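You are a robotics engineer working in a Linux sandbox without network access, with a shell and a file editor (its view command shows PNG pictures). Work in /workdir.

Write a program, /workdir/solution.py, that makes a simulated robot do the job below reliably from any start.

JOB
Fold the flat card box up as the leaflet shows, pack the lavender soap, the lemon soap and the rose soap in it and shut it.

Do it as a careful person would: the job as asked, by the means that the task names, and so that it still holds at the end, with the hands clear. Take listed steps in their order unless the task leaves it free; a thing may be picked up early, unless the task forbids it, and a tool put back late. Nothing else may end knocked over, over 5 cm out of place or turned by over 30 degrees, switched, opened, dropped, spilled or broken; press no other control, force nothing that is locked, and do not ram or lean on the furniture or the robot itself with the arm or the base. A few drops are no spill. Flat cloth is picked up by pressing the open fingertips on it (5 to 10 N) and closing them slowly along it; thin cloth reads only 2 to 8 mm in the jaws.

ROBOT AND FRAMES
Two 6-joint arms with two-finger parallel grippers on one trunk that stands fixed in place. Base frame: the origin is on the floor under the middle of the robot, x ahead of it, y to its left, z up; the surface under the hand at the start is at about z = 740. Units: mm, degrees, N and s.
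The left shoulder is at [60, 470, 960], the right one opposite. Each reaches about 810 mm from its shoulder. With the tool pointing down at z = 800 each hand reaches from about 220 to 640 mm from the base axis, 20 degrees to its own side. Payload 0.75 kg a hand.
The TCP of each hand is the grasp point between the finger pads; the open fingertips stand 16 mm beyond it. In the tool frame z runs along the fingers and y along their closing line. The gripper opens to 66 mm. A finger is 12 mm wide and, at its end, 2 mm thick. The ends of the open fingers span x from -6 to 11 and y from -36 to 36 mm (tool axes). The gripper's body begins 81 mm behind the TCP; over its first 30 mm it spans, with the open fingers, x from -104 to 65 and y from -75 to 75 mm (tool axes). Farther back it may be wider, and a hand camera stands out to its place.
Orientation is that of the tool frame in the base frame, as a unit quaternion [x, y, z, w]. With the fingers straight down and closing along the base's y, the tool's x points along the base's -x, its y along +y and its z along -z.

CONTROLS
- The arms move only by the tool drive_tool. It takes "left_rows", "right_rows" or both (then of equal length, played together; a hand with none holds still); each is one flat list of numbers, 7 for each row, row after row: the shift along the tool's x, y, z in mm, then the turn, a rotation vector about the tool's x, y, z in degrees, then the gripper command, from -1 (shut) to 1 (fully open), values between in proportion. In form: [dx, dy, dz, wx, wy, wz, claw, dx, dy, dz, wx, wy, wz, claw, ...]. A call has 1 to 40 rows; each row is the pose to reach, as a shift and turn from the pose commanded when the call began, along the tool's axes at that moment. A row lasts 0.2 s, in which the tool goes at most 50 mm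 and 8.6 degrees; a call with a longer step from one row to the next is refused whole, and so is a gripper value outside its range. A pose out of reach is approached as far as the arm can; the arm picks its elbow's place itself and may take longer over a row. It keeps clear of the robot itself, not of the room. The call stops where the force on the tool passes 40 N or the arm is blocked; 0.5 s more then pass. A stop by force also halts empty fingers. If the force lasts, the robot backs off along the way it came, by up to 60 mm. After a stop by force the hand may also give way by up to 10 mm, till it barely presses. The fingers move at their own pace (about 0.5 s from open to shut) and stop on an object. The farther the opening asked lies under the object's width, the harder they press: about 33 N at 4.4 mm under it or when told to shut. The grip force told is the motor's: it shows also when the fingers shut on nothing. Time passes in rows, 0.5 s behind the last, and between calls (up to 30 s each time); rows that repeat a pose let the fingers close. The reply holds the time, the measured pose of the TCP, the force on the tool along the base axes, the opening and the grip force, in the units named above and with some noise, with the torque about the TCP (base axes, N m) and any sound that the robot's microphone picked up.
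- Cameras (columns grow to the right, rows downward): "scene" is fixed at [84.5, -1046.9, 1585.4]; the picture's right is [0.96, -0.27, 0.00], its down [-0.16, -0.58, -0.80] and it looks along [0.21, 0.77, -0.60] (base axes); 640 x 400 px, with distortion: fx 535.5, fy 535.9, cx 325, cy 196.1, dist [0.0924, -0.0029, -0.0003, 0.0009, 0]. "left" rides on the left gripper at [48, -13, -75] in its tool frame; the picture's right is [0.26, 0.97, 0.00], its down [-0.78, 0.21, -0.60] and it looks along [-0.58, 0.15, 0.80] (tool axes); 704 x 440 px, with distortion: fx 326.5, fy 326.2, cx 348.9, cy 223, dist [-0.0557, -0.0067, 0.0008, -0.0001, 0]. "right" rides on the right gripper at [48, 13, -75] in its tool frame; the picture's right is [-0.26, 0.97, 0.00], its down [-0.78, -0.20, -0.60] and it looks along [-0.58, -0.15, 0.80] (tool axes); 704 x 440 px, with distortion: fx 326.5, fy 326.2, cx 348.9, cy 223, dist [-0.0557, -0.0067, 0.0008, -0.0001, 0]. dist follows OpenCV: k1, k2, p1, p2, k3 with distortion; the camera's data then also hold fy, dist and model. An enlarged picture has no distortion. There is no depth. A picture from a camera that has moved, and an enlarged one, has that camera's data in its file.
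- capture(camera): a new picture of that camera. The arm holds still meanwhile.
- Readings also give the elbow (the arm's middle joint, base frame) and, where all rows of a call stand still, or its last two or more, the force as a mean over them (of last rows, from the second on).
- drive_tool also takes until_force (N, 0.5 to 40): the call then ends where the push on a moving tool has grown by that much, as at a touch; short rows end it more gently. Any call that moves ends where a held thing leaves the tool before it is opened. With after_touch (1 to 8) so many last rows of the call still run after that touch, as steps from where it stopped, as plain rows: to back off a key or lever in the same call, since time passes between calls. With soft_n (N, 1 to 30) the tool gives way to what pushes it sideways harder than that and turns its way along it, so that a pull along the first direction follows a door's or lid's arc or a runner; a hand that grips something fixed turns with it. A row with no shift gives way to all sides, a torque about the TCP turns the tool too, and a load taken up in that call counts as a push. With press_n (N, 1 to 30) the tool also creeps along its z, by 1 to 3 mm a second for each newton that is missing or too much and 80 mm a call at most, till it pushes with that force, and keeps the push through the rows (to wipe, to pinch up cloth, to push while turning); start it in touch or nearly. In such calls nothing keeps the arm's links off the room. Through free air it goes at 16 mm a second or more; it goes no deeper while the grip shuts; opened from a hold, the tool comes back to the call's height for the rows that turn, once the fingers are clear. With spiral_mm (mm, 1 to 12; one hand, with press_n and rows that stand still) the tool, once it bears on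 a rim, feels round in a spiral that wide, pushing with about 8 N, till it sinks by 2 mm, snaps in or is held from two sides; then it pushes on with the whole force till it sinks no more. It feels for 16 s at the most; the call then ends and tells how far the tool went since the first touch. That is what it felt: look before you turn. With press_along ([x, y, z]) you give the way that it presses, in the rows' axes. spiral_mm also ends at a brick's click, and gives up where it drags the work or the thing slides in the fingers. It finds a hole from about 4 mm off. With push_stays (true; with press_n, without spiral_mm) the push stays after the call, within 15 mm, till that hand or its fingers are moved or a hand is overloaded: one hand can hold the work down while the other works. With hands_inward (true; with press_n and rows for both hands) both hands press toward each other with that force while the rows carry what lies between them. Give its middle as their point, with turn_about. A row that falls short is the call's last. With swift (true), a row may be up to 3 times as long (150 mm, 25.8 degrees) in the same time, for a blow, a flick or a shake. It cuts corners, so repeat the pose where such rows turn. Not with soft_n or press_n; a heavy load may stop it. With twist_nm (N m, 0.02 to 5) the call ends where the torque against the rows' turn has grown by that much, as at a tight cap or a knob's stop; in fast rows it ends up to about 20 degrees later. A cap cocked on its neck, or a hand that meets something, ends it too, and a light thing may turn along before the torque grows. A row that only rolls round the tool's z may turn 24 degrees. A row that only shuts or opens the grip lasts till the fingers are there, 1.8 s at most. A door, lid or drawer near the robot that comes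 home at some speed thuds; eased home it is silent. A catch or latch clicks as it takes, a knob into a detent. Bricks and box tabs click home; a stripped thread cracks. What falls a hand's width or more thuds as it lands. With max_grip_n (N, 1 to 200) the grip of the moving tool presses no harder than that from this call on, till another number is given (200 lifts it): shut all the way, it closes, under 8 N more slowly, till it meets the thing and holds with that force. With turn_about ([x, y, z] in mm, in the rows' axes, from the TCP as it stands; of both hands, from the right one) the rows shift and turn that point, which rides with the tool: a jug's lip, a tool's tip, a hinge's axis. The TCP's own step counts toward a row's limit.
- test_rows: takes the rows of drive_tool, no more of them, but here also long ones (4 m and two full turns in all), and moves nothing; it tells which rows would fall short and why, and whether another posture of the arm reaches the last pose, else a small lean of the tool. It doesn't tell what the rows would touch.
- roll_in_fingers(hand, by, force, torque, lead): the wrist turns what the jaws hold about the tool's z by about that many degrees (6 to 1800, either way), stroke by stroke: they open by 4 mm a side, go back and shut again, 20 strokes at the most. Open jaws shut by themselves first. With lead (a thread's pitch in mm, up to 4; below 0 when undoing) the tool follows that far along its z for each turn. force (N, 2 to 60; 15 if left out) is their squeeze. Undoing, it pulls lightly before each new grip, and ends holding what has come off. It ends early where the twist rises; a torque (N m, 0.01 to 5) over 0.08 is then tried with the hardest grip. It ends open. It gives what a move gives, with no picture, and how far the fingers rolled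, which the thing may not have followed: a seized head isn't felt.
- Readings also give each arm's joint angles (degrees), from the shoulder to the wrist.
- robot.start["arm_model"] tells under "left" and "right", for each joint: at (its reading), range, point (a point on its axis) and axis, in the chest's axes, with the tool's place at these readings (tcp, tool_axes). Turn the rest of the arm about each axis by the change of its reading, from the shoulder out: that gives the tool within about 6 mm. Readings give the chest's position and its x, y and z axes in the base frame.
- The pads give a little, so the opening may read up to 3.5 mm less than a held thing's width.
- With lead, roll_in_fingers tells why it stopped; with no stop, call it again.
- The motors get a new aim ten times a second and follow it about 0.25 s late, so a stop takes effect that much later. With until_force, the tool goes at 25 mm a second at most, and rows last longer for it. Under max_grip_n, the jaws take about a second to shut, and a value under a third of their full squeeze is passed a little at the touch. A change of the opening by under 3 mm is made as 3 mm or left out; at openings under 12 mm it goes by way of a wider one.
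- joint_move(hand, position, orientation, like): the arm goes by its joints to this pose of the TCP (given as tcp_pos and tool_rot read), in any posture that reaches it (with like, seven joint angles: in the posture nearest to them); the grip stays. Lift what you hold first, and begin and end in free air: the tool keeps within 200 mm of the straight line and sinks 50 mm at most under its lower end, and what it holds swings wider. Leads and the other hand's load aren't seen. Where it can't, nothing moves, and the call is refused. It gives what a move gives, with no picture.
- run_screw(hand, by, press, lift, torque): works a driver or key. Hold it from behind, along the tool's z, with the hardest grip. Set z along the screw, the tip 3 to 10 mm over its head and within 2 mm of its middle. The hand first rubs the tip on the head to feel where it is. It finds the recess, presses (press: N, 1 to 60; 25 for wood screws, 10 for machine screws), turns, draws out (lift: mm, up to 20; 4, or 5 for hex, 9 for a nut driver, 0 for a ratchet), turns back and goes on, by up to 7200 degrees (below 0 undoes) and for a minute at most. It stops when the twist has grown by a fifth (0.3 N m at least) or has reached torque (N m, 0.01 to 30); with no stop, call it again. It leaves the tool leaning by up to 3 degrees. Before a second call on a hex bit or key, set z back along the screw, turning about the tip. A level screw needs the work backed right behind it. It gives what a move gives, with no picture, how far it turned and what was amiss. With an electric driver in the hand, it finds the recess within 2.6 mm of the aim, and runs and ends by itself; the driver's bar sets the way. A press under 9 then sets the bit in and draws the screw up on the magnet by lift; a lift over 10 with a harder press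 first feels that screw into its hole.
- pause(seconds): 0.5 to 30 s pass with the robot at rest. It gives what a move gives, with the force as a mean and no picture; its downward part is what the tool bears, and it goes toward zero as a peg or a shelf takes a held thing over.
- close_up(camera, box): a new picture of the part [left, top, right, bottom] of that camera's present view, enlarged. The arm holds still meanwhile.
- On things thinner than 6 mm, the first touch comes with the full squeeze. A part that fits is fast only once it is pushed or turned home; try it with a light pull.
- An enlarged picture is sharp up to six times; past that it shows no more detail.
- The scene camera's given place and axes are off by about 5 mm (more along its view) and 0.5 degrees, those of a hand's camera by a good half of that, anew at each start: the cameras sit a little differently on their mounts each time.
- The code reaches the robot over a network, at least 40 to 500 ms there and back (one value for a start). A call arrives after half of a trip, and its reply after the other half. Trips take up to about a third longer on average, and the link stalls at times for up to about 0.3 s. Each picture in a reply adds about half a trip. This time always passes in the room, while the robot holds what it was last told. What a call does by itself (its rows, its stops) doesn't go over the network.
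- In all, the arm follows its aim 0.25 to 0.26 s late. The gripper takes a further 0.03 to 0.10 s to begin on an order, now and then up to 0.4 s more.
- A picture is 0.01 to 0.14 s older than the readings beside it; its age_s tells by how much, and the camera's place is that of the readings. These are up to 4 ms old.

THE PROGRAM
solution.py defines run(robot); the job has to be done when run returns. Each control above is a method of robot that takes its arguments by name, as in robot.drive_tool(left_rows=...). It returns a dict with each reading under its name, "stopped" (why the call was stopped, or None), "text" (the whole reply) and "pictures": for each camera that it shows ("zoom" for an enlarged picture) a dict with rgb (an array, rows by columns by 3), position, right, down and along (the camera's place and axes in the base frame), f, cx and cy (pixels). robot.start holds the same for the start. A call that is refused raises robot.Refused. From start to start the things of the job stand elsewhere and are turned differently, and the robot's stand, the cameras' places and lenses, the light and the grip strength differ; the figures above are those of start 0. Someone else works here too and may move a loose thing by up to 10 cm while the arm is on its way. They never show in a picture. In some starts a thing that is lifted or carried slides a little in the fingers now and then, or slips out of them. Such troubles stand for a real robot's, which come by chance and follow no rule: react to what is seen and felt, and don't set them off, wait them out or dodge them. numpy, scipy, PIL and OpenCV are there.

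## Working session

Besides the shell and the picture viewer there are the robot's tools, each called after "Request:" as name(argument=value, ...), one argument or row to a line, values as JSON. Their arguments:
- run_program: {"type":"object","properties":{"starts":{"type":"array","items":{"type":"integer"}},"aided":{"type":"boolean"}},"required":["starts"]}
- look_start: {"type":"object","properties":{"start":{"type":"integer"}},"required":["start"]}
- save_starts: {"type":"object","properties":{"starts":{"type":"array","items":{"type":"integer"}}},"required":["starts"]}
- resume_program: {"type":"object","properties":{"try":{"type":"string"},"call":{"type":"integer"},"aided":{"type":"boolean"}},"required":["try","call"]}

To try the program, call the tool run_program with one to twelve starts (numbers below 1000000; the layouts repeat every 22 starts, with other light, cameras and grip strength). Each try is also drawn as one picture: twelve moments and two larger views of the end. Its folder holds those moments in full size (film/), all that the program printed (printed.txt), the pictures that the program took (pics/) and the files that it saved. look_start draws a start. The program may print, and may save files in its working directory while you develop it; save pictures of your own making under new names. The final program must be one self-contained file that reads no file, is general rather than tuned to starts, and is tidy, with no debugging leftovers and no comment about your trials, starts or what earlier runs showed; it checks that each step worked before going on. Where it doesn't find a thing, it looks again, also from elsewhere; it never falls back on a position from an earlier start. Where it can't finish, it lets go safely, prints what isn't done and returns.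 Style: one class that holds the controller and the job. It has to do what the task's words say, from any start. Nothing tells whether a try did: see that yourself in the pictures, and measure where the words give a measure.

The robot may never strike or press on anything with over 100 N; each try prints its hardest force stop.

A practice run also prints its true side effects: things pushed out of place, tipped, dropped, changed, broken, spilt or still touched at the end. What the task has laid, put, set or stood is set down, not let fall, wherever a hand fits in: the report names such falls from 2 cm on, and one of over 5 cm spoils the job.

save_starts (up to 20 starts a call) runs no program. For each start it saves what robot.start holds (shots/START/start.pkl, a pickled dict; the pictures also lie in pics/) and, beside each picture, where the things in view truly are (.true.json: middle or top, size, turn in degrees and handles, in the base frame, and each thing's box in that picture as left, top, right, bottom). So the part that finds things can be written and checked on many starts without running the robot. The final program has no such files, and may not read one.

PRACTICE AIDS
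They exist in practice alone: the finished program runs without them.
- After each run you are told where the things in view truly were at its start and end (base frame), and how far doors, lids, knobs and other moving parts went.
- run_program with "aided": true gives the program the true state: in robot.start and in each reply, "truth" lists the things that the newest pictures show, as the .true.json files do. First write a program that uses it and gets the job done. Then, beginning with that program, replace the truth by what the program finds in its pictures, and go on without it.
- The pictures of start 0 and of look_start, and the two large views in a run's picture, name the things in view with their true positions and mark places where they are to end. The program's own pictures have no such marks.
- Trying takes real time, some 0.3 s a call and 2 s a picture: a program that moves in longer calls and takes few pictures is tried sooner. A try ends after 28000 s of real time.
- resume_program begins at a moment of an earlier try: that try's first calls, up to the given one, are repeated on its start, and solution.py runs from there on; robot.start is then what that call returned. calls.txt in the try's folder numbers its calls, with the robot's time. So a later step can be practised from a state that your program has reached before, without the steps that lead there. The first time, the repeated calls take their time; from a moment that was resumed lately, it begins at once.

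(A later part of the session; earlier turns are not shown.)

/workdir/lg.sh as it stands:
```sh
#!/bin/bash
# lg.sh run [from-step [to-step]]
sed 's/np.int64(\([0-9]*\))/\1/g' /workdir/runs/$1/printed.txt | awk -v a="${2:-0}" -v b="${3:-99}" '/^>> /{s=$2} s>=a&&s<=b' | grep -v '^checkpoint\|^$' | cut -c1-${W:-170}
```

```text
Trouble: there is no place for the box where the hands can work on it
 T! [344.0, -57.0, 741.0] 10.0 tilt 0 s+ 91 s- 90 be+ 89 be- 89 wt 81 bw 30 lid 10 w- 90 flap -6
 M! [342.2 -61.6 742.9   9. ] s+ 94 s- 92 fe+ 90 fe- 90 be+ 90 be- 90 fw 90 wt 90 iw 90 bw 34 lid 5 w- 90 flap 1 t 743.2 call 282
   fit [np.int64(164), np.int64(171), np.int64(170)] {} [-4.6 -2.4 -0. ]
Trouble: there is no place for the box where the hands can work on it
FAILED fold a wing of the lid
 T! [344.0, -57.0, 741.0] 10.0 tilt 0 s+ 91 s- 90 be+ 89 be- 89 wt 81 bw 30 lid 10 w- 90 flap -6
 M! [338.1 -64.7 742.9   8.9] s+ 94 s- 92 fe+ 90 fe- 90 be+ 90 be- 90 fw 90 wt 90 iw 90 bw 34 lid 5 w- 90 flap 1 t 754.5 call 286
end t 763.0 real 1554

start 140: the program ran to its end; ended at 977 s after 386 calls; force stops 0; side effects: none; picture: runs/070_start140/film.png
truly, at the start (base frame, mm): flat card box middle [339.0, -127.0, 741.0], turned 135.0 degrees; lavender soap middle [520.0, 178.0, 761.0], turned -129.0 degrees; flat card box inside top [338.0, -129.0, 743.0], turned 135.0 degrees; lemon soap middle [579.0, 124.0, 761.0], turned -134.0 degrees; rose soap middle [639.0, 71.0, 761.0], turned -128.0 degrees; flat card box right side middle [257.0, -46.0, 741.0], turned to 0.0 degrees (shut 90.0, open 0.0); flat card box back wall middle [254.0, -213.0, 741.0], turned to -0.0 degrees (shut 90.0, open 0.0); flat card box left side middle [421.0, -209.0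, 741.0], turned to 0.0 degrees (shut 90.0, open 0.0); flat card box front wall middle [425.0, -42.0, 741.0], turned to -0.0 degrees (shut 90.0, open 0.0); flat card box wall top middle [444.0, -23.0, 741.0], turned to -0.0 degrees (shut 90.0, open 0.0); flat card box right back ear middle [173.0, -131.0, 741.0], turned to 0.0 degrees (shut 90.0, open 0.0); flat card box right front ear middle [344.0, 41.0, 741.0], turned to -0.0 degrees (shut 90.0, open 0.0); flat card box left back ear middle [336.0, -294.0, 741.0], turned to 0.0 degrees (shut 90.0, open 0.0); flat card box left front ear middle [507.0, -123.0, 741.0], turned to -0.0 degrees (shut 90.0, open 0.0); flat card box inner wall middle [463.0, -4.0, 741.0], turned to 0.0 degrees (shut 90.0, open 0.0); flat card box lid middle [172.0, -295.0, 741.0], turned to 0.0 degrees (shut 90.0, open 0.0)
truly, at the end (base frame, mm): flat card box middle [349.0, -100.0, 741.0], turned 168.0 degrees; lavender soap middle [302.0, -136.0, 754.0], turned -101.0 degrees; flat card box inside top [349.0, -101.0, 743.0], turned 168.0 degrees; lemon soap middle [371.0, -153.0, 754.0], turned -102.0 degrees; rose soap middle [357.0, -65.0, 754.0], turned 168.0 degrees; card box leaflet middle [584.0, -437.0, 873.0], turned -123.0 degrees; flat card box left back ear middle [393.0, -204.0, 765.0], turned to 89.5 degrees (shut 90.0, open 0.0); flat card box back wall middle [329.0, -195.0, 766.0], turned to 87.4 degrees (shut 90.0, open 0.0); flat card box right back ear middle [267.0, -178.0, 765.0], turned to 89.5 degrees (shut 90.0, open 0.0); flat card box lid middle [347.0, -107.0, 789.0], turned to 93.1 degrees (shut 90.0, open 0.0); flat card box left lid wing middle [434.0, -121.0, 770.0], turned to 88.7 degrees (shut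 90.0, open 0.0); flat card box left side middle [438.0, -118.0, 766.0], turned to 91.3 degrees (shut 90.0, open 0.0)
truly, parts that move: flat card box right side turns from 90 (shut) to 0 (open) degrees: 0 at the start, 0 to 158.8 on the way, 91.3 at the end; flat card box back wall turns from 90 (shut) to 0 (open) degrees: -0 at the start, -0 to 90.5 on the way, 87.4 at the end; flat card box left side turns from 90 (shut) to 0 (open) degrees: 0 at the start, 0 to 158.2 on the way, 91.3 at the end; flat card box front wall turns from 90 (shut) to 0 (open) degrees: -0 at the start, -4.1 to 90.6 on the way, 89.5 at the end; flat card box wall top turns from 90 (shut) to 0 (open) degrees: -0 at the start, -0.4 to 98.3 on the way, 81.7 at the end; flat card box right back ear turns from 90 (shut) to 0 (open) degrees: 0 at the start, -72 to 150.5 on the way, 89.5 at the end; flat card box right front ear turns from 90 (shut) to 0 (open) degrees: -0 at the start, -72.1 to 152.5 on the way, 89.6 at the end; flat card box left back ear turns from 90 (shut) to 0 (open) degrees: 0 at the start, -69.8 to 153 on the way, 89.5 at the end
 46. ]
drag left [-64.7  62.5   0. ] -> [-65.7  62.6   0. ] tilt 12
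   see lemon [516.5 186.3 772.8  44.8]
   see lemon [517.4 189.4 772.8  44.4]
   set down left [ 35.  -39.   12.7] tilt 36 gap 48.0
   fit [np.int64(145), np.int64(147), np.int64(147)] {} [ 0.1 -0.6 -0. ]
   see lemon [ 375.7 -153.5  764.3   78. ]
   see rose [643.   68.  772.8  50.8]
drag left [-116.2   94.8    0. ] -> [-124.1  100.    -0. ] tilt 48
   see rose [628.8  78.6 772.8  50. ]
drag left [-103.4   86.8    0. ] -> [-102.3   85.9    0. ] tilt 30
   see rose [527.2 166.3 772.8  51.6]
   see rose [525.7 166.5 772.8  50. ]
   set down left [-0.  40.   9.5] tilt 14 gap 45.2
   fit [np.int64(133), np.int64(134), np.int64(134)] {} [-0.8  2.   0.3]
   see rose [362.1 -67.2 764.3 169.6]
 T [350.0, -98.0, 741.0] -12.0 tilt 0 s+ 91 s- 91 fe+ 90 fe- 90 be+ 89 be- 88 fw 90 wt 82 iw 97 bw 26 flap 77
 M [353.3 -99.5 740.8 -11.6] s+ 93 s- 94 fe+ 90 fe- 90 be+ 90 be- 90 fw 90 wt 90 iw 90 bw 27 lid 4 w+ 90 w- 90 flap 76 t 895.9 call 353
  soaps {'lavender': ([303.0, -134.0, 754.0], -101.0, 0), 'lemon': ([372.0, -151.0, 754.0], -102.0, 0), 'rose': ([358.0, -64.0, 754.0], 168.0, 0)}
checkpoint 15 call 353 t 895.9
>> 15 shut the lid real 1747 cpu 65
  ['bw', 'lid'] m 10 right hold [-0. 93. 20.] tilt 0 k [   0. -280.  122.] q [ 23.  -9. 133.  58.  43.  -5.] call 353
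   fit [np.int64(188), np.int64(188), np.int64(189)] {} [ 0.2 -2.1 -0.3]
 7:-2/-2/6 9:-1/-2/5 13:0/-2/5 17:1/-1/7 20:0/-1/7 30:-0/-1/8 42:1/1/8 54:-0/0/8 65:-1/-0/10 73:1/0/8
 86:-0/-0/6 89:2/1/4 89:-1/0/5   fit [np.int64(318), np.int64(396), np.int64(377), np.int64(382)] {'lid': 87} [-3.9 -0.6  0.5]
 T [349.0, -100.0, 741.0] -12.0 tilt 0 s+ 91 s- 91 be+ 90 be- 90 wt 82 iw 97 bw 87 lid 93 w+ 89 w- 89 flap 87
 M [ 349.1 -101.4  740.8  -11.4] s+ 93 s- 94 fe+ 90 fe- 90 be+ 90 be- 90 fw 90 wt 90 iw 90 bw 90 lid 87 w+ 90 w- 90 flap 76 t 973.4 call 384
  soaps {'lavender': ([302.0, -136.0, 754.0], -101.0, 0), 'lemon': ([371.0, -153.0, 754.0], -102.0, 0), 'rose': ([357.0, -65.0, 754.0], 168.0, 0)}
checkpoint 16 call 384 t 973.4
DONE
 T! [349.0, -100.0, 741.0] -12.0 tilt 0 s+ 91 s- 91 be+ 90 be- 90 wt 82 iw 97 bw 87 lid 93 w+ 89 w- 89 flap 87
 M! [ 349.1 -101.4  740.8  -11.4] s+ 93 s- 94 fe+ 90 fe- 90 be+ 90 be- 90 fw 90 wt 90 iw 90 bw 90 lid 87 w+ 90 w- 90 flap 76 t 973.4 call 385
  soaps {'lavender': ([302.0, -136.0, 754.0], -101.0, 0), 'lemon': ([371.0, -153.0, 754.0], -102.0, 0), 'rose': ([357.0, -65.0, 754.0], 168.0, 0)}
end t 976.8 real 1900

start 142: the program ran to its end; ended at 1225 s after 428 calls; force stops 1, the hardest at 40 N; side effects: none; picture: runs/070_start142/film.png
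truly, at the start (base frame, mm): flat card box middle [269.0, -198.0, 741.0], turned 135.0 degrees; lavender soap middle [430.0, 106.0, 761.0], turned -126.0 degrees; flat card box inside top [267.0, -199.0, 743.0], turned 135.0 degrees; lemon soap middle [492.0, 56.0, 761.0], turned -131.0 degrees; rose soap middle [555.0, 6.0, 761.0], turned -125.0 degrees; flat card box right front ear middle [273.0, -30.0, 741.0], turned to -0.0 degrees (shut 90.0, open 0.0); soap board middle [492.0, 56.0, 745.0], turned -129.0 degrees; flat card box inner wall middle [392.0, -74.0, 741.0], turned to 0.0 degrees (shut 90.0, open 0.0); flat card box wall top middle [373.0, -93.0, 741.0], turned to -0.0 degrees (shut 90.0, open 0.0); flat card box front wall middle [354.0, -113.0, 741.0], turned to -0.0 degrees (shut 90.0, open 0.0); flat card box left side middle [350.0, -280.0, 741.0], turned to 0.0 degrees (shut 90.0, open 0.0); flat card box right side middle [187.0, -116.0, 741.0], turned to 0.0 degrees (shut 90.0, open 0.0); flat card box left front ear middle [437.0, -193.0, 741.0], turned to -0.0 degrees (shut 90.0, open 0.0); flat card box left back ear middle [265.0, -365.0, 741.0], turned to 0.0 degrees (shut 90.0, open 0.0); flat card box back wall middle [183.0, -284.0, 741.0], turned to -0.0 degrees (shut 90.0, open 0.0); card box leaflet middle [542.0, -486.0, 873.0], turned -140.0 degrees
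truly, at the end (base frame, mm): flat card box middle [360.0, -80.0, 741.0], turned 169.0 degrees; lavender soap middle [314.0, -114.0, 754.0], turned -103.0 degrees; flat card box inside top [360.0, -82.0, 743.0], turned 169.0 degrees; lemon soap middle [384.0, -132.0, 754.0], turned 80.0 degrees; rose soap middle [366.0, -45.0, 754.0], turned -13.0 degrees; card box leaflet middle [542.0, -486.0, 873.0], turned -140.0 degrees; flat card box back wall middle [342.0, -176.0, 766.0], turned to 87.4 degrees (shut 90.0, open 0.0); flat card box lid middle [359.0, -87.0, 789.0], turned to 93.0 degrees (shut 90.0, open 0.0)
truly, parts that move: flat card box right front ear turns from 90 (shut) to 0 (open) degrees: -0 at the start, -68.3 to 152.8 on the way, 89.6 at the end; flat card box inner wall turns from 90 (shut) to 0 (open) degrees: 0 at the start, 0 to 109.8 on the way, 97 at the end; flat card box wall top turns from 90 (shut) to 0 (open) degrees: -0 at the start, -0.7 to 99 on the way, 82.1 at the end; flat card box front wall turns from 90 (shut) to 0 (open) degrees: -0 at the start, -4.2 to 90.6 on the way, 89.5 at the end; flat card box left side turns from 90 (shut) to 0 (open) degrees: 0 at the start, 0 to 158.3 on the way, 91.4 at the end; flat card box right side turns from 90 (shut) to 0 (open) degrees: 0 at the start, 0 to 157.7 on the way, 91.3 at the end; flat card box left front ear turns from 90 (shut) to 0 (open) degrees: -0 at the start, -70.4 to 152.1 on the way, 89.6 at the end; flat card box left back ear turns from 90 (shut) to 0 (open) degrees: 0 at the start, -70.4 to 154.4 on the way, 89.5 at the end
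set down right [-0.  40.  11.3] tilt 26 gap 36.0
Trouble: the soap has slipped out
 T! [361.0, -80.0, 741.0] -11.0 tilt 0 s+ 91 s- 91 fe+ 90 fe- 90 be+ 90 be- 87 fw 90 wt 82 iw 97 bw 24
 M! [356.5 -79.1 741.5 -10.2] s+ 95 s- 93 fe+ 90 fe- 90 be+ 90 be- 90 fw 90 wt 90 iw 90 bw 28 lid 4 w+ 90 w- 90 flap 76 t 1077.3 call 375
  soaps {'lavender': ([315.0, -114.0, 754.0], -103.0, 0), 'lemon': ([386.0, -128.0, 754.0], 80.0, 0), 'rose': ([556.0, 8.0, 761.0], -124.0, 0)}
   fit [np.int64(216), np.int64(222), np.int64(220)] {} [ 0.1 -1.9  0.2]
   see rose [551.3  10.1 773.5  56.4]
   see rose [551.4  10.1 773.5  58.4]
   set down right [-0.  40.  11.3] tilt 26 gap 46.8
   fit [np.int64(127), np.int64(111), np.int64(110)] {} [ 2.5  2.1 -0.3]
   see rose [363.2 -43.3 765.  168. ]
 T [361.0, -80.0, 741.0] -11.0 tilt 0 s+ 91 s- 91 be+ 90 be- 87 fw 90 wt 82 iw 97 bw 24 lid 7 w+ 91
 M [359.1 -79.4 741.5 -10.3] s+ 95 s- 93 fe+ 90 fe- 90 be+ 90 be- 90 fw 90 wt 90 iw 90 bw 28 lid 4 w+ 90 w- 90 flap 76 t 1122.2 call 394
  soaps {'lavender': ([315.0, -114.0, 754.0], -103.0, 0), 'lemon': ([385.0, -131.0, 754.0], 80.0, 0), 'rose': ([367.0, -45.0, 754.0], -13.0, 0)}
checkpoint 15 call 394 t 1122.2
>> 15 shut the lid real 2059 cpu 68
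  ['bw', 'lid'] m 10 right hold [ 0. 93. 20.] tilt 0 k [   0. -278.  124.] q [ 26.  -5. 129.  58.  42.  -3.] call 394
   fit [np.int64(149), np.int64(151), np.int64(153)] {} [-4.4 -1.6  0.8]
 7:-2/-1/6 9:0/-1/6 12:1/-0/5 16:1/0/7 20:-0/-0/8 30:-1/-1/8 42:-0/-1/9 54:-1/-2/9 65:0/-1/9 73:0/-1/9
 86:-1/-0/7 89:-2/-1/9 89:-1/-2/4   fit [np.int64(260), np.int64(130), np.int64(264), np.int64(264)] {'lid': 91} [ 2.3 -0.2 -0.1]
 T [360.0, -80.0, 741.0] -11.0 tilt 0 s+ 91 s- 91 be+ 90 be- 90 wt 82 iw 97 bw 87 lid 93 w+ 91 w- 90 flap 87
 M [356.7 -80.8 741.5  -9.6] s+ 95 s- 93 fe+ 90 fe- 90 be+ 90 be- 90 fw 90 wt 90 iw 90 bw 90 lid 91 w+ 90 w- 90 flap 76 t 1219.3 call 426
  soaps {'lavender': ([314.0, -114.0, 754.0], -103.0, 0), 'lemon': ([384.0, -132.0, 754.0], 80.0, 0), 'rose': ([366.0, -45.0, 754.0], -13.0, 0)}
checkpoint 16 call 426 t 1219.3
DONE
 T! [360.0, -80.0, 741.0] -11.0 tilt 0 s+ 91 s- 91 be+ 90 be- 90 wt 82 iw 97 bw 87 lid 93 w+ 91 w- 90 flap 87
 M! [356.7 -80.8 741.5  -9.6] s+ 95 s- 93 fe+ 90 fe- 90 be+ 90 be- 90 fw 90 wt 90 iw 90 bw 90 lid 91 w+ 90 w- 90 flap 76 t 1219.3 call 427
  soaps {'lavender': ([314.0, -114.0, 754.0], -103.0, 0), 'lemon': ([384.0, -132.0, 754.0], 80.0, 0), 'rose': ([366.0, -45.0, 754.0], -13.0, 0)}
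end t 1224.4 real 2230

start 143: the program ran to its end; ended at 1111 s after 401 calls; force stops 1, the hardest at 43 N; side effects: none; picture: runs/070_start143/film.png
truly, at the start (base frame, mm): flat card box middle [268.0, -198.0, 741.0], turned 135.0 degrees; lavender soap middle [443.0, 120.0, 761.0], turned -128.0 degrees; lemon soap middle [504.0, 68.0, 761.0], turned -133.0 degrees; rose soap middle [564.0, 15.0, 761.0], turned -127.0 degrees; flat card box right front ear middle [273.0, -30.0, 741.0], turned to -0.0 degrees (shut 90.0, open 0.0); flat card box left side middle [350.0, -280.0, 741.0], turned to 0.0 degrees (shut 90.0, open 0.0); flat card box inner wall middle [392.0, -74.0, 741.0], turned to 0.0 degrees (shut 90.0, open 0.0); soap board middle [504.0, 68.0, 745.0], turned -131.0 degrees; flat card box wall top middle [373.0, -93.0, 741.0], turned to -0.0 degrees (shut 90.0, open 0.0); card box leaflet middle [589.0, -417.0, 873.0], turned -126.0 degrees; flat card box front wall middle [354.0, -113.0, 741.0], turned to -0.0 degrees (shut 90.0, open 0.0); flat card box left front ear middle [437.0, -193.0, 741.0], turned to -0.0 degrees (shut 90.0, open 0.0); flat card box left back ear middle [265.0, -365.0, 741.0], turned to 0.0 degrees (shut 90.0, open 0.0); flat card box back wall middle [183.0, -284.0, 741.0], turned to -0.0 degrees (shut 90.0, open 0.0); flat card box right side middle [187.0, -116.0, 741.0], turned to 0.0 degrees (shut 90.0, open 0.0); flat card box left lid wing middle [174.0, -442.0, 741.0], turned to 0.0 degrees (shut 90.0, open 0.0)
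truly, at the end (base frame, mm): flat card box middle [360.0, -58.0, 741.0], turned -166.0 degrees; lavender soap middle [404.0, -103.0, 754.0], turned -75.0 degrees; flat card box inside top [361.0, -60.0, 743.0], turned -166.0 degrees; lemon soap middle [337.0, -106.0, 754.0], turned 105.0 degrees; rose soap middle [351.0, -21.0, 754.0], turned 14.0 degrees; card box leaflet middle [592.0, -418.0, 873.0], turned -125.0 degrees; flat card box right back ear middle [320.0, -164.0, 765.0], turned to 89.4 degrees (shut 90.0, open 0.0); flat card box back wall middle [384.0, -153.0, 766.0], turned to 86.3 degrees (shut 90.0, open 0.0); flat card box left back ear middle [445.0, -133.0, 765.0], turned to 89.4 degrees (shut 90.0, open 0.0); flat card box lid middle [363.0, -68.0, 808.0], turned to 81.8 degrees (shut 90.0, open 0.0)
truly, parts that move: flat card box right front ear turns from 90 (shut) to 0 (open) degrees: -0 at the start, -57.8 to 152 on the way, 89.6 at the end; flat card box left side turns from 90 (shut) to 0 (open) degrees: 0 at the start, 0 to 157.8 on the way, 91 at the end; flat card box inner wall turns from 90 (shut) to 0 (open) degrees: 0 at the start, -0.4 to 109.8 on the way, 85.3 at the end; flat card box wall top turns from 90 (shut) to 0 (open) degrees: -0 at the start, -0.8 to 98.3 on the way, 95 at the end; flat card box front wall turns from 90 (shut) to 0 (open) degrees: -0 at the start, -2.8 to 90.6 on the way, 89.5 at the end; flat card box left front ear turns from 90 (shut) to 0 (open) degrees: -0 at the start, -68.5 to 150.4 on the way, 89.6 at the end; flat card box left back ear turns from 90 (shut) to 0 (open) degrees: 0 at the start, -68.4 to 153 on the way, 89.4 at the end; flat card box back wall turns from 90 (shut) to 0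 (open) degrees: -0 at the start, -1 to 90.5 on the way, 86.3 at the end
e- 90 fw 90 wt 90 iw 90 bw 31 lid 4 w+ 90 w- 90 flap 76 t 982.6 call 364
  soaps {'lavender': ([403.0, -101.0, 754.0], -74.0, 0), 'lemon': ([335.0, -104.0, 754.0], 107.0, 0), 'rose': ([345.0, -18.0, 754.0], 16.0, 0)}
checkpoint 15 call 364 t 982.6
>> 15 shut the lid real 1881 cpu 56
  ['bw', 'lid'] m 5 right hold [ 0. 93. 20.] tilt 0 k [ -30. -271.  135.] q [ 22.  10. 109.  50.  66. -18.] call 364
   fit [np.int64(57), np.int64(54), np.int64(12)] {} [ 1.8  1.9 -1.9]
 7:-2/-1/6 9:-0/-1/4 12:-1/-1/5 16:0/-1/8 19:2/-0/8 30:0/-0/8 42:-1/-1/9 54:-0/-1/9 65:-0/-2/9 73:-0/-2/8
 86:20/8/30  ! 1042.4 stopped in row 4 (right hand): the force on the tool passed its limit at 43 N (the readings are from after the stop); the commanded pose is now the measured one {}
Trouble: stopped in row 4 (right hand): the force on the tool passed its limit at 43 N (the readings are from after the stop); the commanded pose is now the measured one
 T! [360.0, -58.0, 741.0] 14.0 tilt 0 s+ 91 s- 90 fe+ 90 fe- 90 fw 90 wt 95 iw 85 lid 78 w+ 89 w- 90 flap 92
 M! [356.  -59.  740.7  14.5] s+ 92 s- 92 fe+ 90 fe- 90 be+ 90 be- 90 fw 90 wt 90 iw 90 bw 90 lid 86 w+ 90 w- 90 flap 76 t 1042.4 call 389
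  soaps {'lavender': ([404.0, -103.0, 754.0], -75.0, 0), 'lemon': ([337.0, -105.0, 754.0], 105.0, 0), 'rose': ([351.0, -20.0, 754.0], 14.0, 0)}
   fit [np.int64(82), np.int64(43), np.int64(76), np.int64(76)] {'bw': 96, 'lid': 73} [  0.5 -11.9  -1.5]
Trouble: there is no place for the box where the hands can work on it
 T! [360.0, -58.0, 741.0] 14.0 tilt 0 s+ 91 s- 90 be+ 89 be- 89 wt 95 bw 86 lid 82 w+ 89 w- 90 flap 88
 M! [359.5 -70.4 740.7  13. ] s+ 92 s- 92 fe+ 90 fe- 90 be+ 90 be- 90 fw 90 wt 90 iw 90 bw 96 lid 73 w+ 90 w- 90 flap 76 t 1056.3 call 396
  soaps {'lavender': ([404.0, -103.0, 754.0], -75.0, 0), 'lemon': ([337.0, -106.0, 754.0], 105.0, 0), 'rose': ([351.0, -21.0, 754.0], 14.0, 0)}
   fit [np.int64(146), np.int64(109), np.int64(146), np.int64(144)] {'bw': 90, 'lid': 79} [ 3.   4.  -0.1]
Trouble: there is no place for the box where the hands can work on it
FAILED shut the lid
 T! [360.0, -58.0, 741.0] 14.0 tilt 0 s+ 91 s- 90 fe- 90 be+ 89 be- 89 wt 95 bw 86 lid 82 w+ 89 w- 90 flap 88
 M! [361.4 -65.8 740.7  12.9] s+ 92 s- 92 fe+ 90 fe- 90 be+ 90 be- 90 fw 90 wt 90 iw 90 bw 90 lid 79 w+ 90 w- 90 flap 76 t 1086.1 call 400
  soaps {'lavender': ([404.0, -103.0, 754.0], -75.0, 0), 'lemon': ([337.0, -106.0, 754.0], 105.0, 0), 'rose': ([351.0, -21.0, 754.0], 14.0, 0)}
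end t 1110.5 real 2106

start 145: the program ran to its end; ended at 1117 s after 416 calls; force stops 0; side effects: none; picture: runs/070_start145/film.png
truly, at the start (base frame, mm): flat card box middle [332.0, -127.0, 741.0], turned 135.0 degrees; lavender soap middle [552.0, 109.0, 761.0], turned -57.0 degrees; flat card box inside top [330.0, -128.0, 743.0], turned 135.0 degrees; lemon soap middle [622.0, 149.0, 761.0], turned -62.0 degrees; rose soap middle [691.0, 189.0, 761.0], turned -56.0 degrees; flat card box left side middle [413.0, -209.0, 741.0], turned to 0.0 degrees (shut 90.0, open 0.0); flat card box left back ear middle [328.0, -293.0, 741.0], turned to 0.0 degrees (shut 90.0, open 0.0); flat card box back wall middle [246.0, -212.0, 741.0], turned to -0.0 degrees (shut 90.0, open 0.0); flat card box left front ear middle [500.0, -122.0, 741.0], turned to -0.0 degrees (shut 90.0, open 0.0); flat card box front wall middle [417.0, -41.0, 741.0], turned to -0.0 degrees (shut 90.0, open 0.0); flat card box wall top middle [437.0, -22.0, 741.0], turned to -0.0 degrees (shut 90.0, open 0.0); flat card box right side middle [250.0, -45.0, 741.0], turned to 0.0 degrees (shut 90.0, open 0.0); flat card box inner wall middle [456.0, -3.0, 741.0], turned to 0.0 degrees (shut 90.0, open 0.0); flat card box right back ear middle [165.0, -129.0, 741.0], turned to 0.0 degrees (shut 90.0, open 0.0); flat card box left lid wing middle [236.0, -370.0, 741.0], turned to 0.0 degrees (shut 90.0, open 0.0); flat card box lid middle [164.0, -293.0, 741.0], turned to 0.0 degrees (shut 90.0, open 0.0)
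truly, at the end (base frame, mm): flat card box middle [381.0, -15.0, 741.0], turned 172.0 degrees; lavender soap middle [338.0, -55.0, 754.0], turned -99.0 degrees; flat card box inside top [380.0, -16.0, 743.0], turned 172.0 degrees; lemon soap middle [408.0, -59.0, 754.0], turned -99.0 degrees; rose soap middle [388.0, 20.0, 754.0], turned -9.0 degrees; card box leaflet middle [606.0, -455.0, 873.0], turned -146.0 degrees; flat card box back wall middle [366.0, -111.0, 766.0], turned to 87.4 degrees (shut 90.0, open 0.0); flat card box left back ear middle [431.0, -116.0, 766.0], turned to 89.4 degrees (shut 90.0, open 0.0)
truly, parts that move: flat card box left side turns from 90 (shut) to 0 (open) degrees: 0 at the start, 0 to 154.1 on the way, 89.7 at the end; flat card box left back ear turns from 90 (shut) to 0 (open) degrees: 0 at the start, -56 to 153.1 on the way, 89.4 at the end; flat card box back wall turns from 90 (shut) to 0 (open) degrees: -0 at the start, -1.7 to 90.5 on the way, 87.4 at the end; flat card box left front ear turns from 90 (shut) to 0 (open) degrees: -0 at the start, -56.1 to 149 on the way, 89.6 at the end; flat card box front wall turns from 90 (shut) to 0 (open) degrees: -0 at the start, -3.3 to 90.6 on the way, 89.5 at the end; flat card box wall top turns from 90 (shut) to 0 (open) degrees: -0 at the start, -0.8 to 97.9 on the way, 81 at the end; flat card box right side turns from 90 (shut) to 0 (open) degrees: 0 at the start, 0 to 155.7 on the way, 91.2 at the end; flat card box inner wall turns from 90 (shut) to 0 (open) degrees: 0 at the start, 0 to 110.2 on the way, 98.1 at the end
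 102.9 773.6 122.4]
   fit [np.int64(158), np.int64(156), np.int64(156)] {} [ 0.1 -2.4 -0.3]
   see lavender [557.3 102.7 773.6 122.8]
   set down left [-35.  -39.    9.5] tilt 14 gap 45.2
   fit [np.int64(194), np.int64(194), np.int64(194)] {} [-0.4  1.9  0.3]
   see lavender [340.7 -55.6 765.1  82. ]
   see lemon [627.  142.4 773.6 117.6]
   see lemon [628.8 138.9 773.6 117.6]
   set down left [ 35.  -39.    9.5] tilt 25 gap 45.2
   fit [np.int64(127), np.int64(125), np.int64(125)] {} [-0.9  0.8 -0.2]
   see lemon [409.5 -63.3 765.1  81.6]
   see rose [697.1 181.2 773.6 124.8]
   see rose [696.2 182.9 773.6 124. ]
   set down left [ 0.  40.  11.3] tilt 35 gap 46.5
   fit [np.int64(145), np.int64(143), np.int64(144)] {} [0.4 0.2 0. ]
   see rose [391.1  15.7 765.1 170. ]
 T [381.0, -14.0, 741.0] -8.0 tilt 0 s+ 90 s- 91 fe+ 90 fe- 90 be+ 89 be- 88 fw 90 wt 81 iw 98 bw 23 flap 78
 M [383.8 -18.8 741.6  -8.9] s+ 91 s- 92 fe+ 90 fe- 90 be+ 90 be- 90 fw 90 wt 90 iw 90 bw 19 lid 4 w+ 90 w- 90 flap 76 t 1032.9 call 383
  soaps {'lavender': ([338.0, -55.0, 754.0], -99.0, 0), 'lemon': ([408.0, -57.0, 754.0], -99.0, 0), 'rose': ([389.0, 21.0, 754.0], -9.0, 0)}
checkpoint 15 call 383 t 1032.9
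>> 15 shut the lid real 1986 cpu 67
  ['bw', 'lid'] m 10 right hold [ 0. 93. 20.] tilt 0 k [   0. -295.   95.] q [ 32.   4. 117.  56.  40.   3.] call 383
   fit [np.int64(190), np.int64(190), np.int64(190)] {} [-0.6 -0.6  0.3]
 7:-3/-2/6 9:1/-1/6 14:1/-1/7 19:1/-1/9 22:1/0/9 30:-0/-0/9 42:-1/-1/11 54:-0/-1/11 65:1/-1/11 73:-0/-1/12
 86:-1/-1/9 89:1/-0/6 89:0/-0/4   fit [np.int64(294), np.int64(155), np.int64(294), np.int64(307)] {'lid': 86} [ 1.1 -3.2  0.3]
 T [381.0, -15.0, 741.0] -8.0 tilt 0 s+ 90 s- 91 be+ 89 be- 90 wt 81 iw 98 bw 87 lid 93 w+ 90 w- 89 flap 87
 M [383.7 -22.7 741.6  -8.3] s+ 91 s- 92 fe+ 90 fe- 90 be+ 90 be- 90 fw 90 wt 90 iw 90 bw 90 lid 86 w+ 90 w- 90 flap 76 t 1113.1 call 414
  soaps {'lavender': ([338.0, -55.0, 754.0], -99.0, 0), 'lemon': ([408.0, -59.0, 754.0], -99.0, 0), 'rose': ([388.0, 20.0, 754.0], -9.0, 0)}
checkpoint 16 call 414 t 1113.1
DONE
 T! [381.0, -15.0, 741.0] -8.0 tilt 0 s+ 90 s- 91 be+ 89 be- 90 wt 81 iw 98 bw 87 lid 93 w+ 90 w- 89 flap 87
 M! [383.7 -22.7 741.6  -8.3] s+ 91 s- 92 fe+ 90 fe- 90 be+ 90 be- 90 fw 90 wt 90 iw 90 bw 90 lid 86 w+ 90 w- 90 flap 76 t 1113.1 call 415
  soaps {'lavender': ([338.0, -55.0, 754.0], -99.0, 0), 'lemon': ([408.0, -59.0, 754.0], -99.0, 0), 'rose': ([388.0, 20.0, 754.0], -9.0, 0)}
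end t 1116.9 real 2119

start 146: the program ran to its end; ended at 908 s after 315 calls; force stops 0; side effects: none; picture: runs/070_start146/film.png
truly, at the start (base frame, mm): flat card box middle [330.0, -50.0, 741.0], turned -180.0 degrees; lavender soap middle [221.0, 258.0, 761.0], turned -85.0 degrees; flat card box inside top [330.0, -52.0, 743.0], turned -180.0 degrees; lemon soap middle [301.0, 261.0, 761.0], turned -90.0 degrees; rose soap middle [381.0, 264.0, 761.0], turned -84.0 degrees; soap board middle [301.0, 261.0, 745.0], turned -88.0 degrees; flat card box left side middle [446.0, -50.0, 741.0], turned to 0.0 degrees (shut 90.0, open 0.0); flat card box back wall middle [330.0, -171.0, 741.0], turned to -0.0 degrees (shut 90.0, open 0.0); flat card box right side middle [214.0, -50.0, 741.0], turned to 0.0 degrees (shut 90.0, open 0.0); flat card box front wall middle [330.0, 70.0, 741.0], turned to -0.0 degrees (shut 90.0, open 0.0); flat card box left back ear middle [445.0, -171.0, 741.0], turned to 0.0 degrees (shut 90.0, open 0.0); flat card box wall top middle [330.0, 98.0, 741.0], turned to -0.0 degrees (shut 90.0, open 0.0); flat card box inner wall middle [330.0, 125.0, 741.0], turned to 0.0 degrees (shut 90.0, open 0.0); flat card box left front ear middle [446.0, 72.0, 741.0], turned to -0.0 degrees (shut 90.0, open 0.0); flat card box right back ear middle [215.0, -171.0, 741.0], turned to 0.0 degrees (shut 90.0, open 0.0); flat card box right front ear middle [214.0, 72.0, 741.0], turned to -0.0 degrees (shut 90.0, open 0.0)
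truly, at the end (base frame, mm): flat card box middle [353.0, -23.0, 741.0], turned -171.0 degrees; lavender soap middle [310.0, 265.0, 761.0], turned -85.0 degrees; flat card box inside top [353.0, -24.0, 743.0], turned -171.0 degrees; lemon soap middle [355.0, 268.0, 761.0], turned -85.0 degrees; rose soap middle [402.0, 267.0, 761.0], turned -85.0 degrees; flat card box lid flap middle [402.0, -322.0, 856.0], turned to 76.8 degrees (shut 90.0, open 0.0); flat card box right lid wing middle [303.0, -253.0, 817.0], turned to 88.8 degrees (shut 90.0, open 0.0); flat card box lid middle [390.0, -244.0, 798.0], turned to 2.6 degrees (shut 90.0, open 0.0); flat card box left lid wing middle [475.0, -225.0, 817.0], turned to 89.9 degrees (shut 90.0, open 0.0); soap board middle [301.0, 261.0, 745.0], turned -88.0 degrees; flat card box back wall middle [372.0, -140.0, 751.0], turned to 22.3 degrees (shut 90.0, open 0.0); flat card box right back ear middle [305.0, -125.0, 765.0], turned to 89.2 degrees (shut 90.0, open 0.0)
truly, parts that move: flat card box left side turns from 90 (shut) to 0 (open) degrees: 0 at the start, 0 to 146.7 on the way, 88.8 at the end; flat card box back wall turns from 90 (shut) to 0 (open) degrees: -0 at the start, -0.5 to 32.7 on the way, 22.3 at the end; flat card box right side turns from 90 (shut) to 0 (open) degrees: 0 at the start, 0 to 158.4 on the way, 91.4 at the end; flat card box front wall turns from 90 (shut) to 0 (open) degrees: -0 at the start, -4.2 to 90.7 on the way, 89.5 at the end; flat card box left back ear turns from 90 (shut) to 0 (open) degrees: 0 at the start, -35.1 to 152.7 on the way, 88.9 at the end; flat card box wall top turns from 90 (shut) to 0 (open) degrees: -0 at the start, -0.9 to 98 on the way, 80.1 at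 the end; flat card box inner wall turns from 90 (shut) to 0 (open) degrees: 0 at the start, 0 to 110.2 on the way, 98.9 at the end; flat card box left front ear turns from 90 (shut) to 0 (open) degrees: -0 at the start, -27.9 to 152.8 on the way, 89.6 at the end
0 w+ 90 flap -5
 M [356.9 -22.2 740.3   9.3] s+ 87 s- 94 fe+ 90 fe- 90 be+ 90 be- 90 fw 90 wt 90 iw 90 bw 28 lid 5 w+ 90 w- 90 flap 1 t 772.8 call 280
checkpoint 13 call 280 t 772.8
>> 13 fold the flap real 1478 cpu 42
  ['bw', 'flap'] m 10 right hold [-3. 94. 20.] tilt 0 k [  -0. -310.  136.] q [ 38.  25. 102. -28.  71.  43.] call 280

   fit [np.int64(207), np.int64(207), np.int64(207), np.int64(209)] {'bw': 21} [-0.5  1.4  0.2]
 T [353.0, -22.0, 741.0] 9.0 tilt 0 s+ 89 s- 91 fe+ 90 fe- 90 be- 89 fw 90 wt 81 iw 100 w- 89 flap 77
 M [356.1 -20.9 740.3   9.5] s+ 87 s- 94 fe+ 90 fe- 90 be+ 90 be- 90 fw 90 wt 90 iw 90 bw 21 lid 4 w+ 90 w- 90 flap 76 t 801.5 call 288
checkpoint 14 call 288 t 801.5
>> 14 pack the soaps real 1545 cpu 44
   see lavender [223.8 260.7 772.3  95.2]
drag left [89.6  8.2 -0. ] -> [88.8  6.8 -0. ] tilt 0
   see lavender [312.4 265.4 772.3  94.4]
Trouble: there is no place for the box where the hands can work on it
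 T! [353.0, -23.0, 741.0] 9.0 tilt 0 s+ 89 fe+ 90 fe- 90 fw 90 wt 80 iw 99 lid 3 w+ 90 w- 89 flap 77
 M! [356.1 -20.9 740.3   9.5] s+ 87 s- 94 fe+ 90 fe- 90 be+ 90 be- 90 fw 90 wt 90 iw 90 bw 21 lid 4 w+ 90 w- 90 flap 76 t 826.3 call 300
  soaps {'lavender': ([310.0, 265.0, 761.0], -85.0, 0), 'lemon': ([355.0, 268.0, 761.0], -85.0, 0), 'rose': ([402.0, 267.0, 761.0], -85.0, 0)}
   fit [np.int64(188), np.int64(188), np.int64(187)] {} [ 0.6  0.5 -0.4]
   see lemon [359.1 267.7 772.3 100. ]
Trouble: there is no place for the box where the hands can work on it
 T! [353.0, -23.0, 741.0] 9.0 tilt 0 s+ 89 fe+ 90 fe- 90 fw 90 wt 80 iw 99 lid 3 w+ 90 w- 89 flap 77
 M! [356.7 -20.3 740.3   9.1] s+ 87 s- 94 fe+ 90 fe- 90 be+ 90 be- 90 fw 90 wt 90 iw 90 bw 21 lid 4 w+ 90 w- 90 flap 76 t 859.6 call 307
  soaps {'lavender': ([310.0, 265.0, 761.0], -85.0, 0), 'lemon': ([355.0, 268.0, 761.0], -85.0, 0), 'rose': ([402.0, 267.0, 761.0], -85.0, 0)}
   fit [np.int64(320), np.int64(321), np.int64(321)] {} [-2.  -1.8  0.4]
   see rose [405.2 265.8 772.3  97.6]
Trouble: there is no place for the box where the hands can work on it
FAILED pack the soaps
 T! [353.0, -23.0, 741.0] 9.0 tilt 0 s+ 89 fe+ 90 fe- 90 fw 90 wt 80 iw 99 lid 3 w+ 90 w- 89 flap 77
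 M! [354.9 -22.3 740.3   9.4] s+ 87 s- 94 fe+ 90 fe- 90 be+ 90 be- 90 fw 90 wt 90 iw 90 bw 21 lid 4 w+ 90 w- 90 flap 76 t 893.1 call 314
  soaps {'lavender': ([310.0, 265.0, 761.0], -85.0, 0), 'lemon': ([355.0, 268.0, 761.0], -85.0, 0), 'rose': ([402.0, 267.0, 761.0], -85.0, 0)}
end t 907.6 real 1731

start 149: the program ran to its end; ended at 333 s after 147 calls; force stops 3, the hardest at 40 N; side effects: none; picture: runs/070_start149/film.png
truly, at the start (base frame, mm): flat card box middle [268.0, -198.0, 741.0], turned 135.0 degrees; lavender soap middle [432.0, 108.0, 761.0], turned -126.0 degrees; flat card box inside top [267.0, -199.0, 743.0], turned 135.0 degrees; lemon soap middle [494.0, 57.0, 761.0], turned -131.0 degrees; rose soap middle [556.0, 7.0, 761.0], turned -125.0 degrees; flat card box left side middle [350.0, -280.0, 741.0], turned to 0.0 degrees (shut 90.0, open 0.0); flat card box left front ear middle [437.0, -193.0, 741.0], turned to -0.0 degrees (shut 90.0, open 0.0); flat card box left back ear middle [265.0, -365.0, 741.0], turned to 0.0 degrees (shut 90.0, open 0.0); card box leaflet middle [504.0, -558.0, 873.0], turned -123.0 degrees; flat card box right front ear middle [273.0, -30.0, 741.0], turned to -0.0 degrees (shut 90.0, open 0.0); flat card box front wall middle [354.0, -113.0, 741.0], turned to -0.0 degrees (shut 90.0, open 0.0); flat card box wall top middle [373.0, -93.0, 741.0], turned to -0.0 degrees (shut 90.0, open 0.0); flat card box back wall middle [183.0, -284.0, 741.0], turned to -0.0 degrees (shut 90.0, open 0.0); flat card box inner wall middle [392.0, -74.0, 741.0], turned to 0.0 degrees (shut 90.0, open 0.0); soap board middle [494.0, 57.0, 745.0], turned -129.0 degrees; flat card box right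 side middle [187.0, -116.0, 741.0], turned to 0.0 degrees (shut 90.0, open 0.0)
truly, at the end (base frame, mm): flat card box middle [381.0, -207.0, 741.0], turned 145.0 degrees; lavender soap middle [432.0, 108.0, 761.0], turned -126.0 degrees; flat card box inside top [380.0, -209.0, 743.0], turned 145.0 degrees; lemon soap middle [494.0, 57.0, 761.0], turned -131.0 degrees; rose soap middle [556.0, 7.0, 761.0], turned -125.0 degrees; flat card box left back ear middle [402.0, -363.0, 765.0], turned to -34.5 degrees (shut 90.0, open 0.0); card box leaflet middle [504.0, -558.0, 873.0], turned -123.0 degrees; flat card box left lid wing middle [329.0, -464.0, 742.0], turned to 0.4 degrees (shut 90.0, open 0.0); flat card box lid middle [245.0, -400.0, 741.0], turned to -0.0 degrees (shut 90.0, open 0.0); flat card box back wall middle [311.0, -306.0, 741.0], turned to -0.0 degrees (shut 90.0, open 0.0); flat card box left side middle [456.0, -260.0, 766.0], turned to 90.0 degrees (shut 90.0, open 0.0); flat card box lid flap middle [181.0, -491.0, 742.0], turned to 0.0 degrees (shut 90.0, open 0.0); flat card box right lid wing middle [157.0, -342.0, 742.0], turned to 0.2 degrees (shut 90.0, open 0.0); flat card box right back ear middle [218.0, -239.0, 742.0], turned to 0.2 degrees (shut 90.0, open 0.0); flat card box right side middle [287.0, -141.0, 742.0], turned to 0.9 degrees (shut 90.0, open 0.0); flat card box left front ear middle [536.0, -173.0, 766.0], turned to -31.4 degrees (shut 90.0, open 0.0)
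truly, parts that move: flat card box left side turns from 90 (shut) to 0 (open) degrees: 0 at the start, 0 to 156.6 on the way, 90 at the end; flat card box left front ear turns from 90 (shut) to 0 (open) degrees: -0 at the start, -59.5 to -0 on the way, -31.4 at the end; flat card box left back ear turns from 90 (shut) to 0 (open) degrees: 0 at the start, -64.9 to 0 on the way, -34.5 at the end; flat card box right front ear turns from 90 (shut) to 0 (open) degrees: -0 at the start, -0 to 0.3 on the way, 0.3 at the end; flat card box front wall turns from 90 (shut) to 0 (open) degrees: -0 at the start, -0 to 0.6 on the way, 0.5 at the end; flat card box wall top turns from 90 (shut) to 0 (open) degrees: -0 at the start, -0.1 to -0 on the way, -0.1 at the end; flat card box back wall turns from 90 (shut) to 0 (open) degrees: -0 at the start, -0.2 to -0 on the way, -0 at the end; flat card box inner wall turns from 90 (shut) to 0 (open) degrees: 0 at the start, 0 to 0 on the way, -0 at the end
52.0 call 70
checkpoint 2 call 70 t 152.0
>> 2 raise a side real 275 cpu 12
carry right [ 355. -200.] -33.47781934501963
   fit [np.int64(198), np.int64(197), np.int64(197)] {} [-1.2  3.2 -0.1]
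  ['s-'] m 10 left hold [19. 64.  3.] tilt 19 k [-119.   80.    2.] q [ 67.  59.  52.  -4.  64. -55.] call 78
   fit [np.int64(166), np.int64(168), np.int64(167)] {} [3.7 1.9 0.2]
 14:10/4/15 34:21/8/16 54:38/8/39 76:32/8/40  ! 215.9 stopped in row 3 (right hand): the force on the tool passed its limit at 40 N (the readings are from after the stop); the commanded pose is now the measured one {}

Trouble: stopped in row 3 (right hand): the force on the tool passed its limit at 40 N (the readings are from after the stop); the commanded pose is now the measured one
 T! [376.0, -204.0, 741.0] -35.0 tilt 0 s+ 90 s- 1 fe+ -31 be+ -35
 M! [ 359.9 -197.1  739.3  -33.4] s+ 92 s- 76 fe+ -36 be+ -36 t 215.9 call 96
   fit [np.int64(74), np.int64(75), np.int64(215), np.int64(58)] {'s-': 0} [18.8 -1.7 -1.5]
  ['s-'] m 10 left hold [38. 64.  3.] tilt 31 k [-119.   80.    2.] q [ 66.  65.  40.  -3.  70. -58.] call 104
   fit [np.int64(151), np.int64(151), np.int64(151)] {} [ 3.4  2.5 -0.4]
 14:11/4/11 34:19/8/14  ! 267.2 stopped in row 3 (left hand): the force on the tool passed its limit at 40 N (the readings are from after the stop); the commanded pose is now the measured one {}

Trouble: stopped in row 3 (left hand): the force on the tool passed its limit at 40 N (the readings are from after the stop); the commanded pose is now the measured one
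 T! [378.0, -204.0, 741.0] -35.0 tilt 0 s+ 90 s- 1 fe+ -31 be+ -34
 M! [ 378.8 -208.7  739.3  -35.3] s+ 92 s- 34 fe+ -36 be+ -36 t 267.2 call 120
   fit [np.int64(212), np.int64(212), np.int64(211), np.int64(211)] {'s-': 1} [ 0.5 -1.8 -0.4]
  ['s-'] m 10 left hold [38. 64.  3.] tilt 13 k [-119.   80.    2.] q [ 65.  65.  40.  -3.  70. 120.] call 128
   fit [np.int64(167), np.int64(167), np.int64(167)] {} [ 2.8 -1.7  0. ]
  ! 318.5 stopped in row 10 (left hand): the force on the tool passed its limit at 40 N (the readings are from after the stop); the commanded pose is now the measured one {}

Trouble: stopped in row 10 (left hand): the force on the tool passed its limit at 40 N (the readings are from after the stop); the commanded pose is now the measured one
FAILED raise a side
 T! [380.0, -206.0, 741.0] -35.0 tilt 0 s+ 90 s- 1 fe+ -31 be+ -34
 M! [ 379.5 -213.4  739.3  -35.7] s+ 92 fe+ -36 be+ -36 t 318.5 call 141
end t 333.0 real 622
```

```bash
cd /workdir; ./lg.sh 070_start139 0 11 | grep -v "^   fit" | cut -c1-150
```

```text
>> 0 find the blank real 0 cpu 1
  cal [1.3 1.1 3.1 2.  1.4 2.1 2.6 1.2 5.2 1.9 2.4 2.3 1.5]
  cal [1.7 1.2 3.  3.8 1.3 2.2 3.2 2.5 5.3 1.8 1.4 1.9 1.4]
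 T [268.0, -198.0, 741.0] -45.0 tilt 0 
 M [ 260.8 -203.9  742.9  -46.1]  t 94.1 call 45
  soaps {'lavender': array([445. , 107. ,  43.6]), 'rose': array([545.2, -14. ,  44. ]), 'lemon': array([495.3,  46.6,  38.8])} {'left': array([ 2.3, 
>> 1 raise a side real 163 cpu 9
  ['s+'] m 10 right hold [-38.  -0.   3.] tilt 28 k [119.   0.   2.] q [ 29.  24. 122.  10.  36. -23.] call 45
 14:-3/-2/17 34:-2/-2/11 54:-3/-2/6 76:4/-0/7 102:2/0/7 129:1/1/7 156:7/8/28 156:2/8/22
 T [268.0, -198.0, 741.0] -45.0 tilt 0 s+ 92 fe+ -39 be+ -39
 M [ 261.2 -204.   742.9  -46.1] s+ 94 fe+ -36 be+ -36 t 149.7 call 70
>> 2 raise a side real 275 cpu 12
carry right [ 355. -220.] -34.08163420742815
  ['s-'] m 10 left hold [19. 64.  3.] tilt 36 k [-119.   80.    2.] q [ 67.  64.  41.  -3.  70. 124.] call 78
 14:6/2/22 34:15/6/12 54:-14/2/21 76:-8/0/18 102:-4/-2/15 129:-0/-2/20 156:7/1/31 156:3/3/13
 T [366.0, -211.0, 741.0] -33.0 tilt 0 s+ 92 s- 90 fe+ -38 fe- -31 be+ -39 be- -31
 M [ 361.9 -215.5  742.9  -34.4] s+ 94 s- 92 fe+ -36 fe- -36 be+ -36 be- -36 t 242.6 call 103
>> 3 turn in an ear real 449 cpu 18
  ['fe+'] m 10 right hold [-60. 165.   3.] tilt 17 k [ 91. 126.  32.] q [37. 39. 84. -4. 55. 50.] call 103
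 T [365.0, -210.0, 742.0] -34.0 tilt 0 s+ 92 s- 90 fe+ 88 fe- -31 be+ -39 be- -31 iw 1
 M [ 360.3 -216.7  742.9  -34.5] s+ 94 s- 92 fe+ 90 fe- -36 be+ -36 be- -36 t 296.3 call 117
>> 4 turn in an ear real 558 cpu 20
  ['be+'] m 10 right hold [-60. 167.   3.] tilt 17 k [ 109. -120.   33.] q [ 28.  18. 125.  -5.  36.  83.] call 117
 T [364.0, -210.0, 742.0] -34.0 tilt 0 s+ 92 s- 90 fe+ 88 fe- -31 be+ 89 be- -31 iw 1
 M [ 356.3 -215.8  742.9  -34.8] s+ 94 s- 92 fe+ 90 fe- -36 be+ 90 be- -36 t 325.0 call 125
>> 5 turn in an ear real 650 cpu 21
carry right [ 385. -240.] -46.77650753903203
carry right [ 400. -240.] -46.627900903284704
  ['be-'] m 4 right hold [-60. 165.   3.] tilt 35 k [-110. -120.   33.] q [  41.   16.  128.    4.   36. -112.] call 139
 T [406.0, -233.0, 742.0] -45.0 tilt 0 s- 91 fe+ 88 fe- -31 be+ 89 be- 90 fw -2 iw 2
 M [ 397.8 -241.2  742.9  -45.9] s+ 94 s- 92 fe+ 90 fe- -36 be+ 90 be- 90 t 402.0 call 150
>> 6 turn in an ear real 805 cpu 30
carry right [ 310. -160.] -21.88117384486976
  ['fe-'] m 10 left hold [ -30. -120.    3.] tilt 35 k [-100.  124.   33.] q [66. 62. 40.  2. 80. 22.] call 158
 T [321.0, -152.0, 741.0] -22.0 tilt 0 s- 91 fe+ 88 fe- 89 be+ 89 be- 90
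 M [ 316.7 -159.4  742.9  -23.4] s+ 94 s- 92 fe+ 90 fe- 90 be+ 90 be- 90 t 462.7 call 169
>> 7 raise the front wall real 920 cpu 32
  ['fw'] m 10 left hold [-60. -34.   3.] tilt 21 k [-75. 177.   2.] q [  57.   44.   83.    6.   51. -150.] call 169
 4:2/1/14 10:-7/-1/7 10:-6/-2/7 10:0/-2/15 10:1/-2/16 10:-0/-2/16 10:1/-2/17 10:-0/-2/18
 T [323.0, -151.0, 741.0] -23.0 tilt 0 s+ 92 s- 91 fe+ 88 fe- 89 be+ 89 be- 90 fw 44 wt 19 iw 1
 M [ 320.7 -154.7  742.9  -23.7] s+ 94 s- 92 fe+ 90 fe- 90 be+ 90 be- 90 fw 56 wt 2 t 524.4 call 196
>> 8 roll the inner wall over real 1047 cpu 35
  ['fw', 'wt', 'iw'] m 10 left hold [  0. -60.   3.] tilt 5 k [-40. 120.  73.] q [  64.   64.   39.    0.   77. -140.] call 196
 12:-4/-2/18 13:-3/-2/16 14:-1/-2/11 22:-1/-2/18 45:-2/-2/9
 T [324.0, -150.0, 741.0] -23.0 tilt 0 s+ 91 s- 91 fe+ 90 fe- 90 be+ 89 be- 90 fw 90 wt 70 iw 108
 M [ 321.2 -151.2  742.9  -23.7] s+ 94 s- 92 fe+ 90 fe- 90 be+ 90 be- 90 fw 90 wt 90 iw 90 t 566.8 call 214
>> 9 click its tabs home real 1143 cpu 36
  [] m 10 left hold [  1. -63.   3.] tilt 5 k [ 0. 93. 14.] q [  64.   58.   52.  -11.   59. -134.] call 214
  ! 580.2 None {'heard': 'click, click'}
 T [324.0, -150.0, 741.0] -23.0 tilt 0 s+ 91 s- 91 fe+ 90 fe- 90 be+ 89 be- 90 fw 90 wt 81 iw 98
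 M [ 319.3 -158.2  742.9  -23.6] s+ 94 s- 92 fe+ 90 fe- 90 be+ 90 be- 90 fw 90 wt 90 iw 90 t 586.9 call 227
>> 10 raise the back wall real 1193 cpu 37
carry left [340. -60.] 0.39245479621697393
  ['bw'] m 10 right hold [-0. 93. 20.] tilt 0 k [   0. -337.   13.] q [44.  4. 94.  6. 76. 45.] call 235
 1:-5/-2/7 2:-2/-2/6 2:-1/-2/7 2:2/-1/9 2:0/-1/9 2:0/-1/11 2:0/-1/10 2:-1/-1/11
 T [333.0, -64.0, 741.0] -1.0 tilt 0 s+ 91 s- 90 fe+ 90 fe- 90 be- 90 fw 90 wt 82 iw 99 flap 1
 M [326.5 -78.1 742.9  -1.3] s+ 94 s- 92 fe+ 90 fe- 90 be+ 90 be- 90 fw 90 wt 90 iw 90 bw 39 lid 5 flap 1 t 657.5 call 255
>> 11 fold a wing of the lid real 1349 cpu 41
carry left [340. -60.] 10.745720347923967
  ['bw', 'w-'] m 4 right hold [-0. 93. 20.] tilt 0 k [-114. -245.  137.] q [ 18.   2. 122.  25.  69. 112.] call 263
 T [344.0, -57.0, 741.0] 10.0 tilt 0 s+ 91 s- 90 fe+ 90 fe- 90 be+ 89 be- 89 fw 90 wt 82 iw 99 flap -6
 M [344.6 -62.  742.9   8.7] s+ 94 s- 92 fe+ 90 fe- 90 be+ 90 be- 90 fw 90 wt 90 iw 90 bw 34 lid 5 w- 90 flap 1 t 719.8 call 275
```

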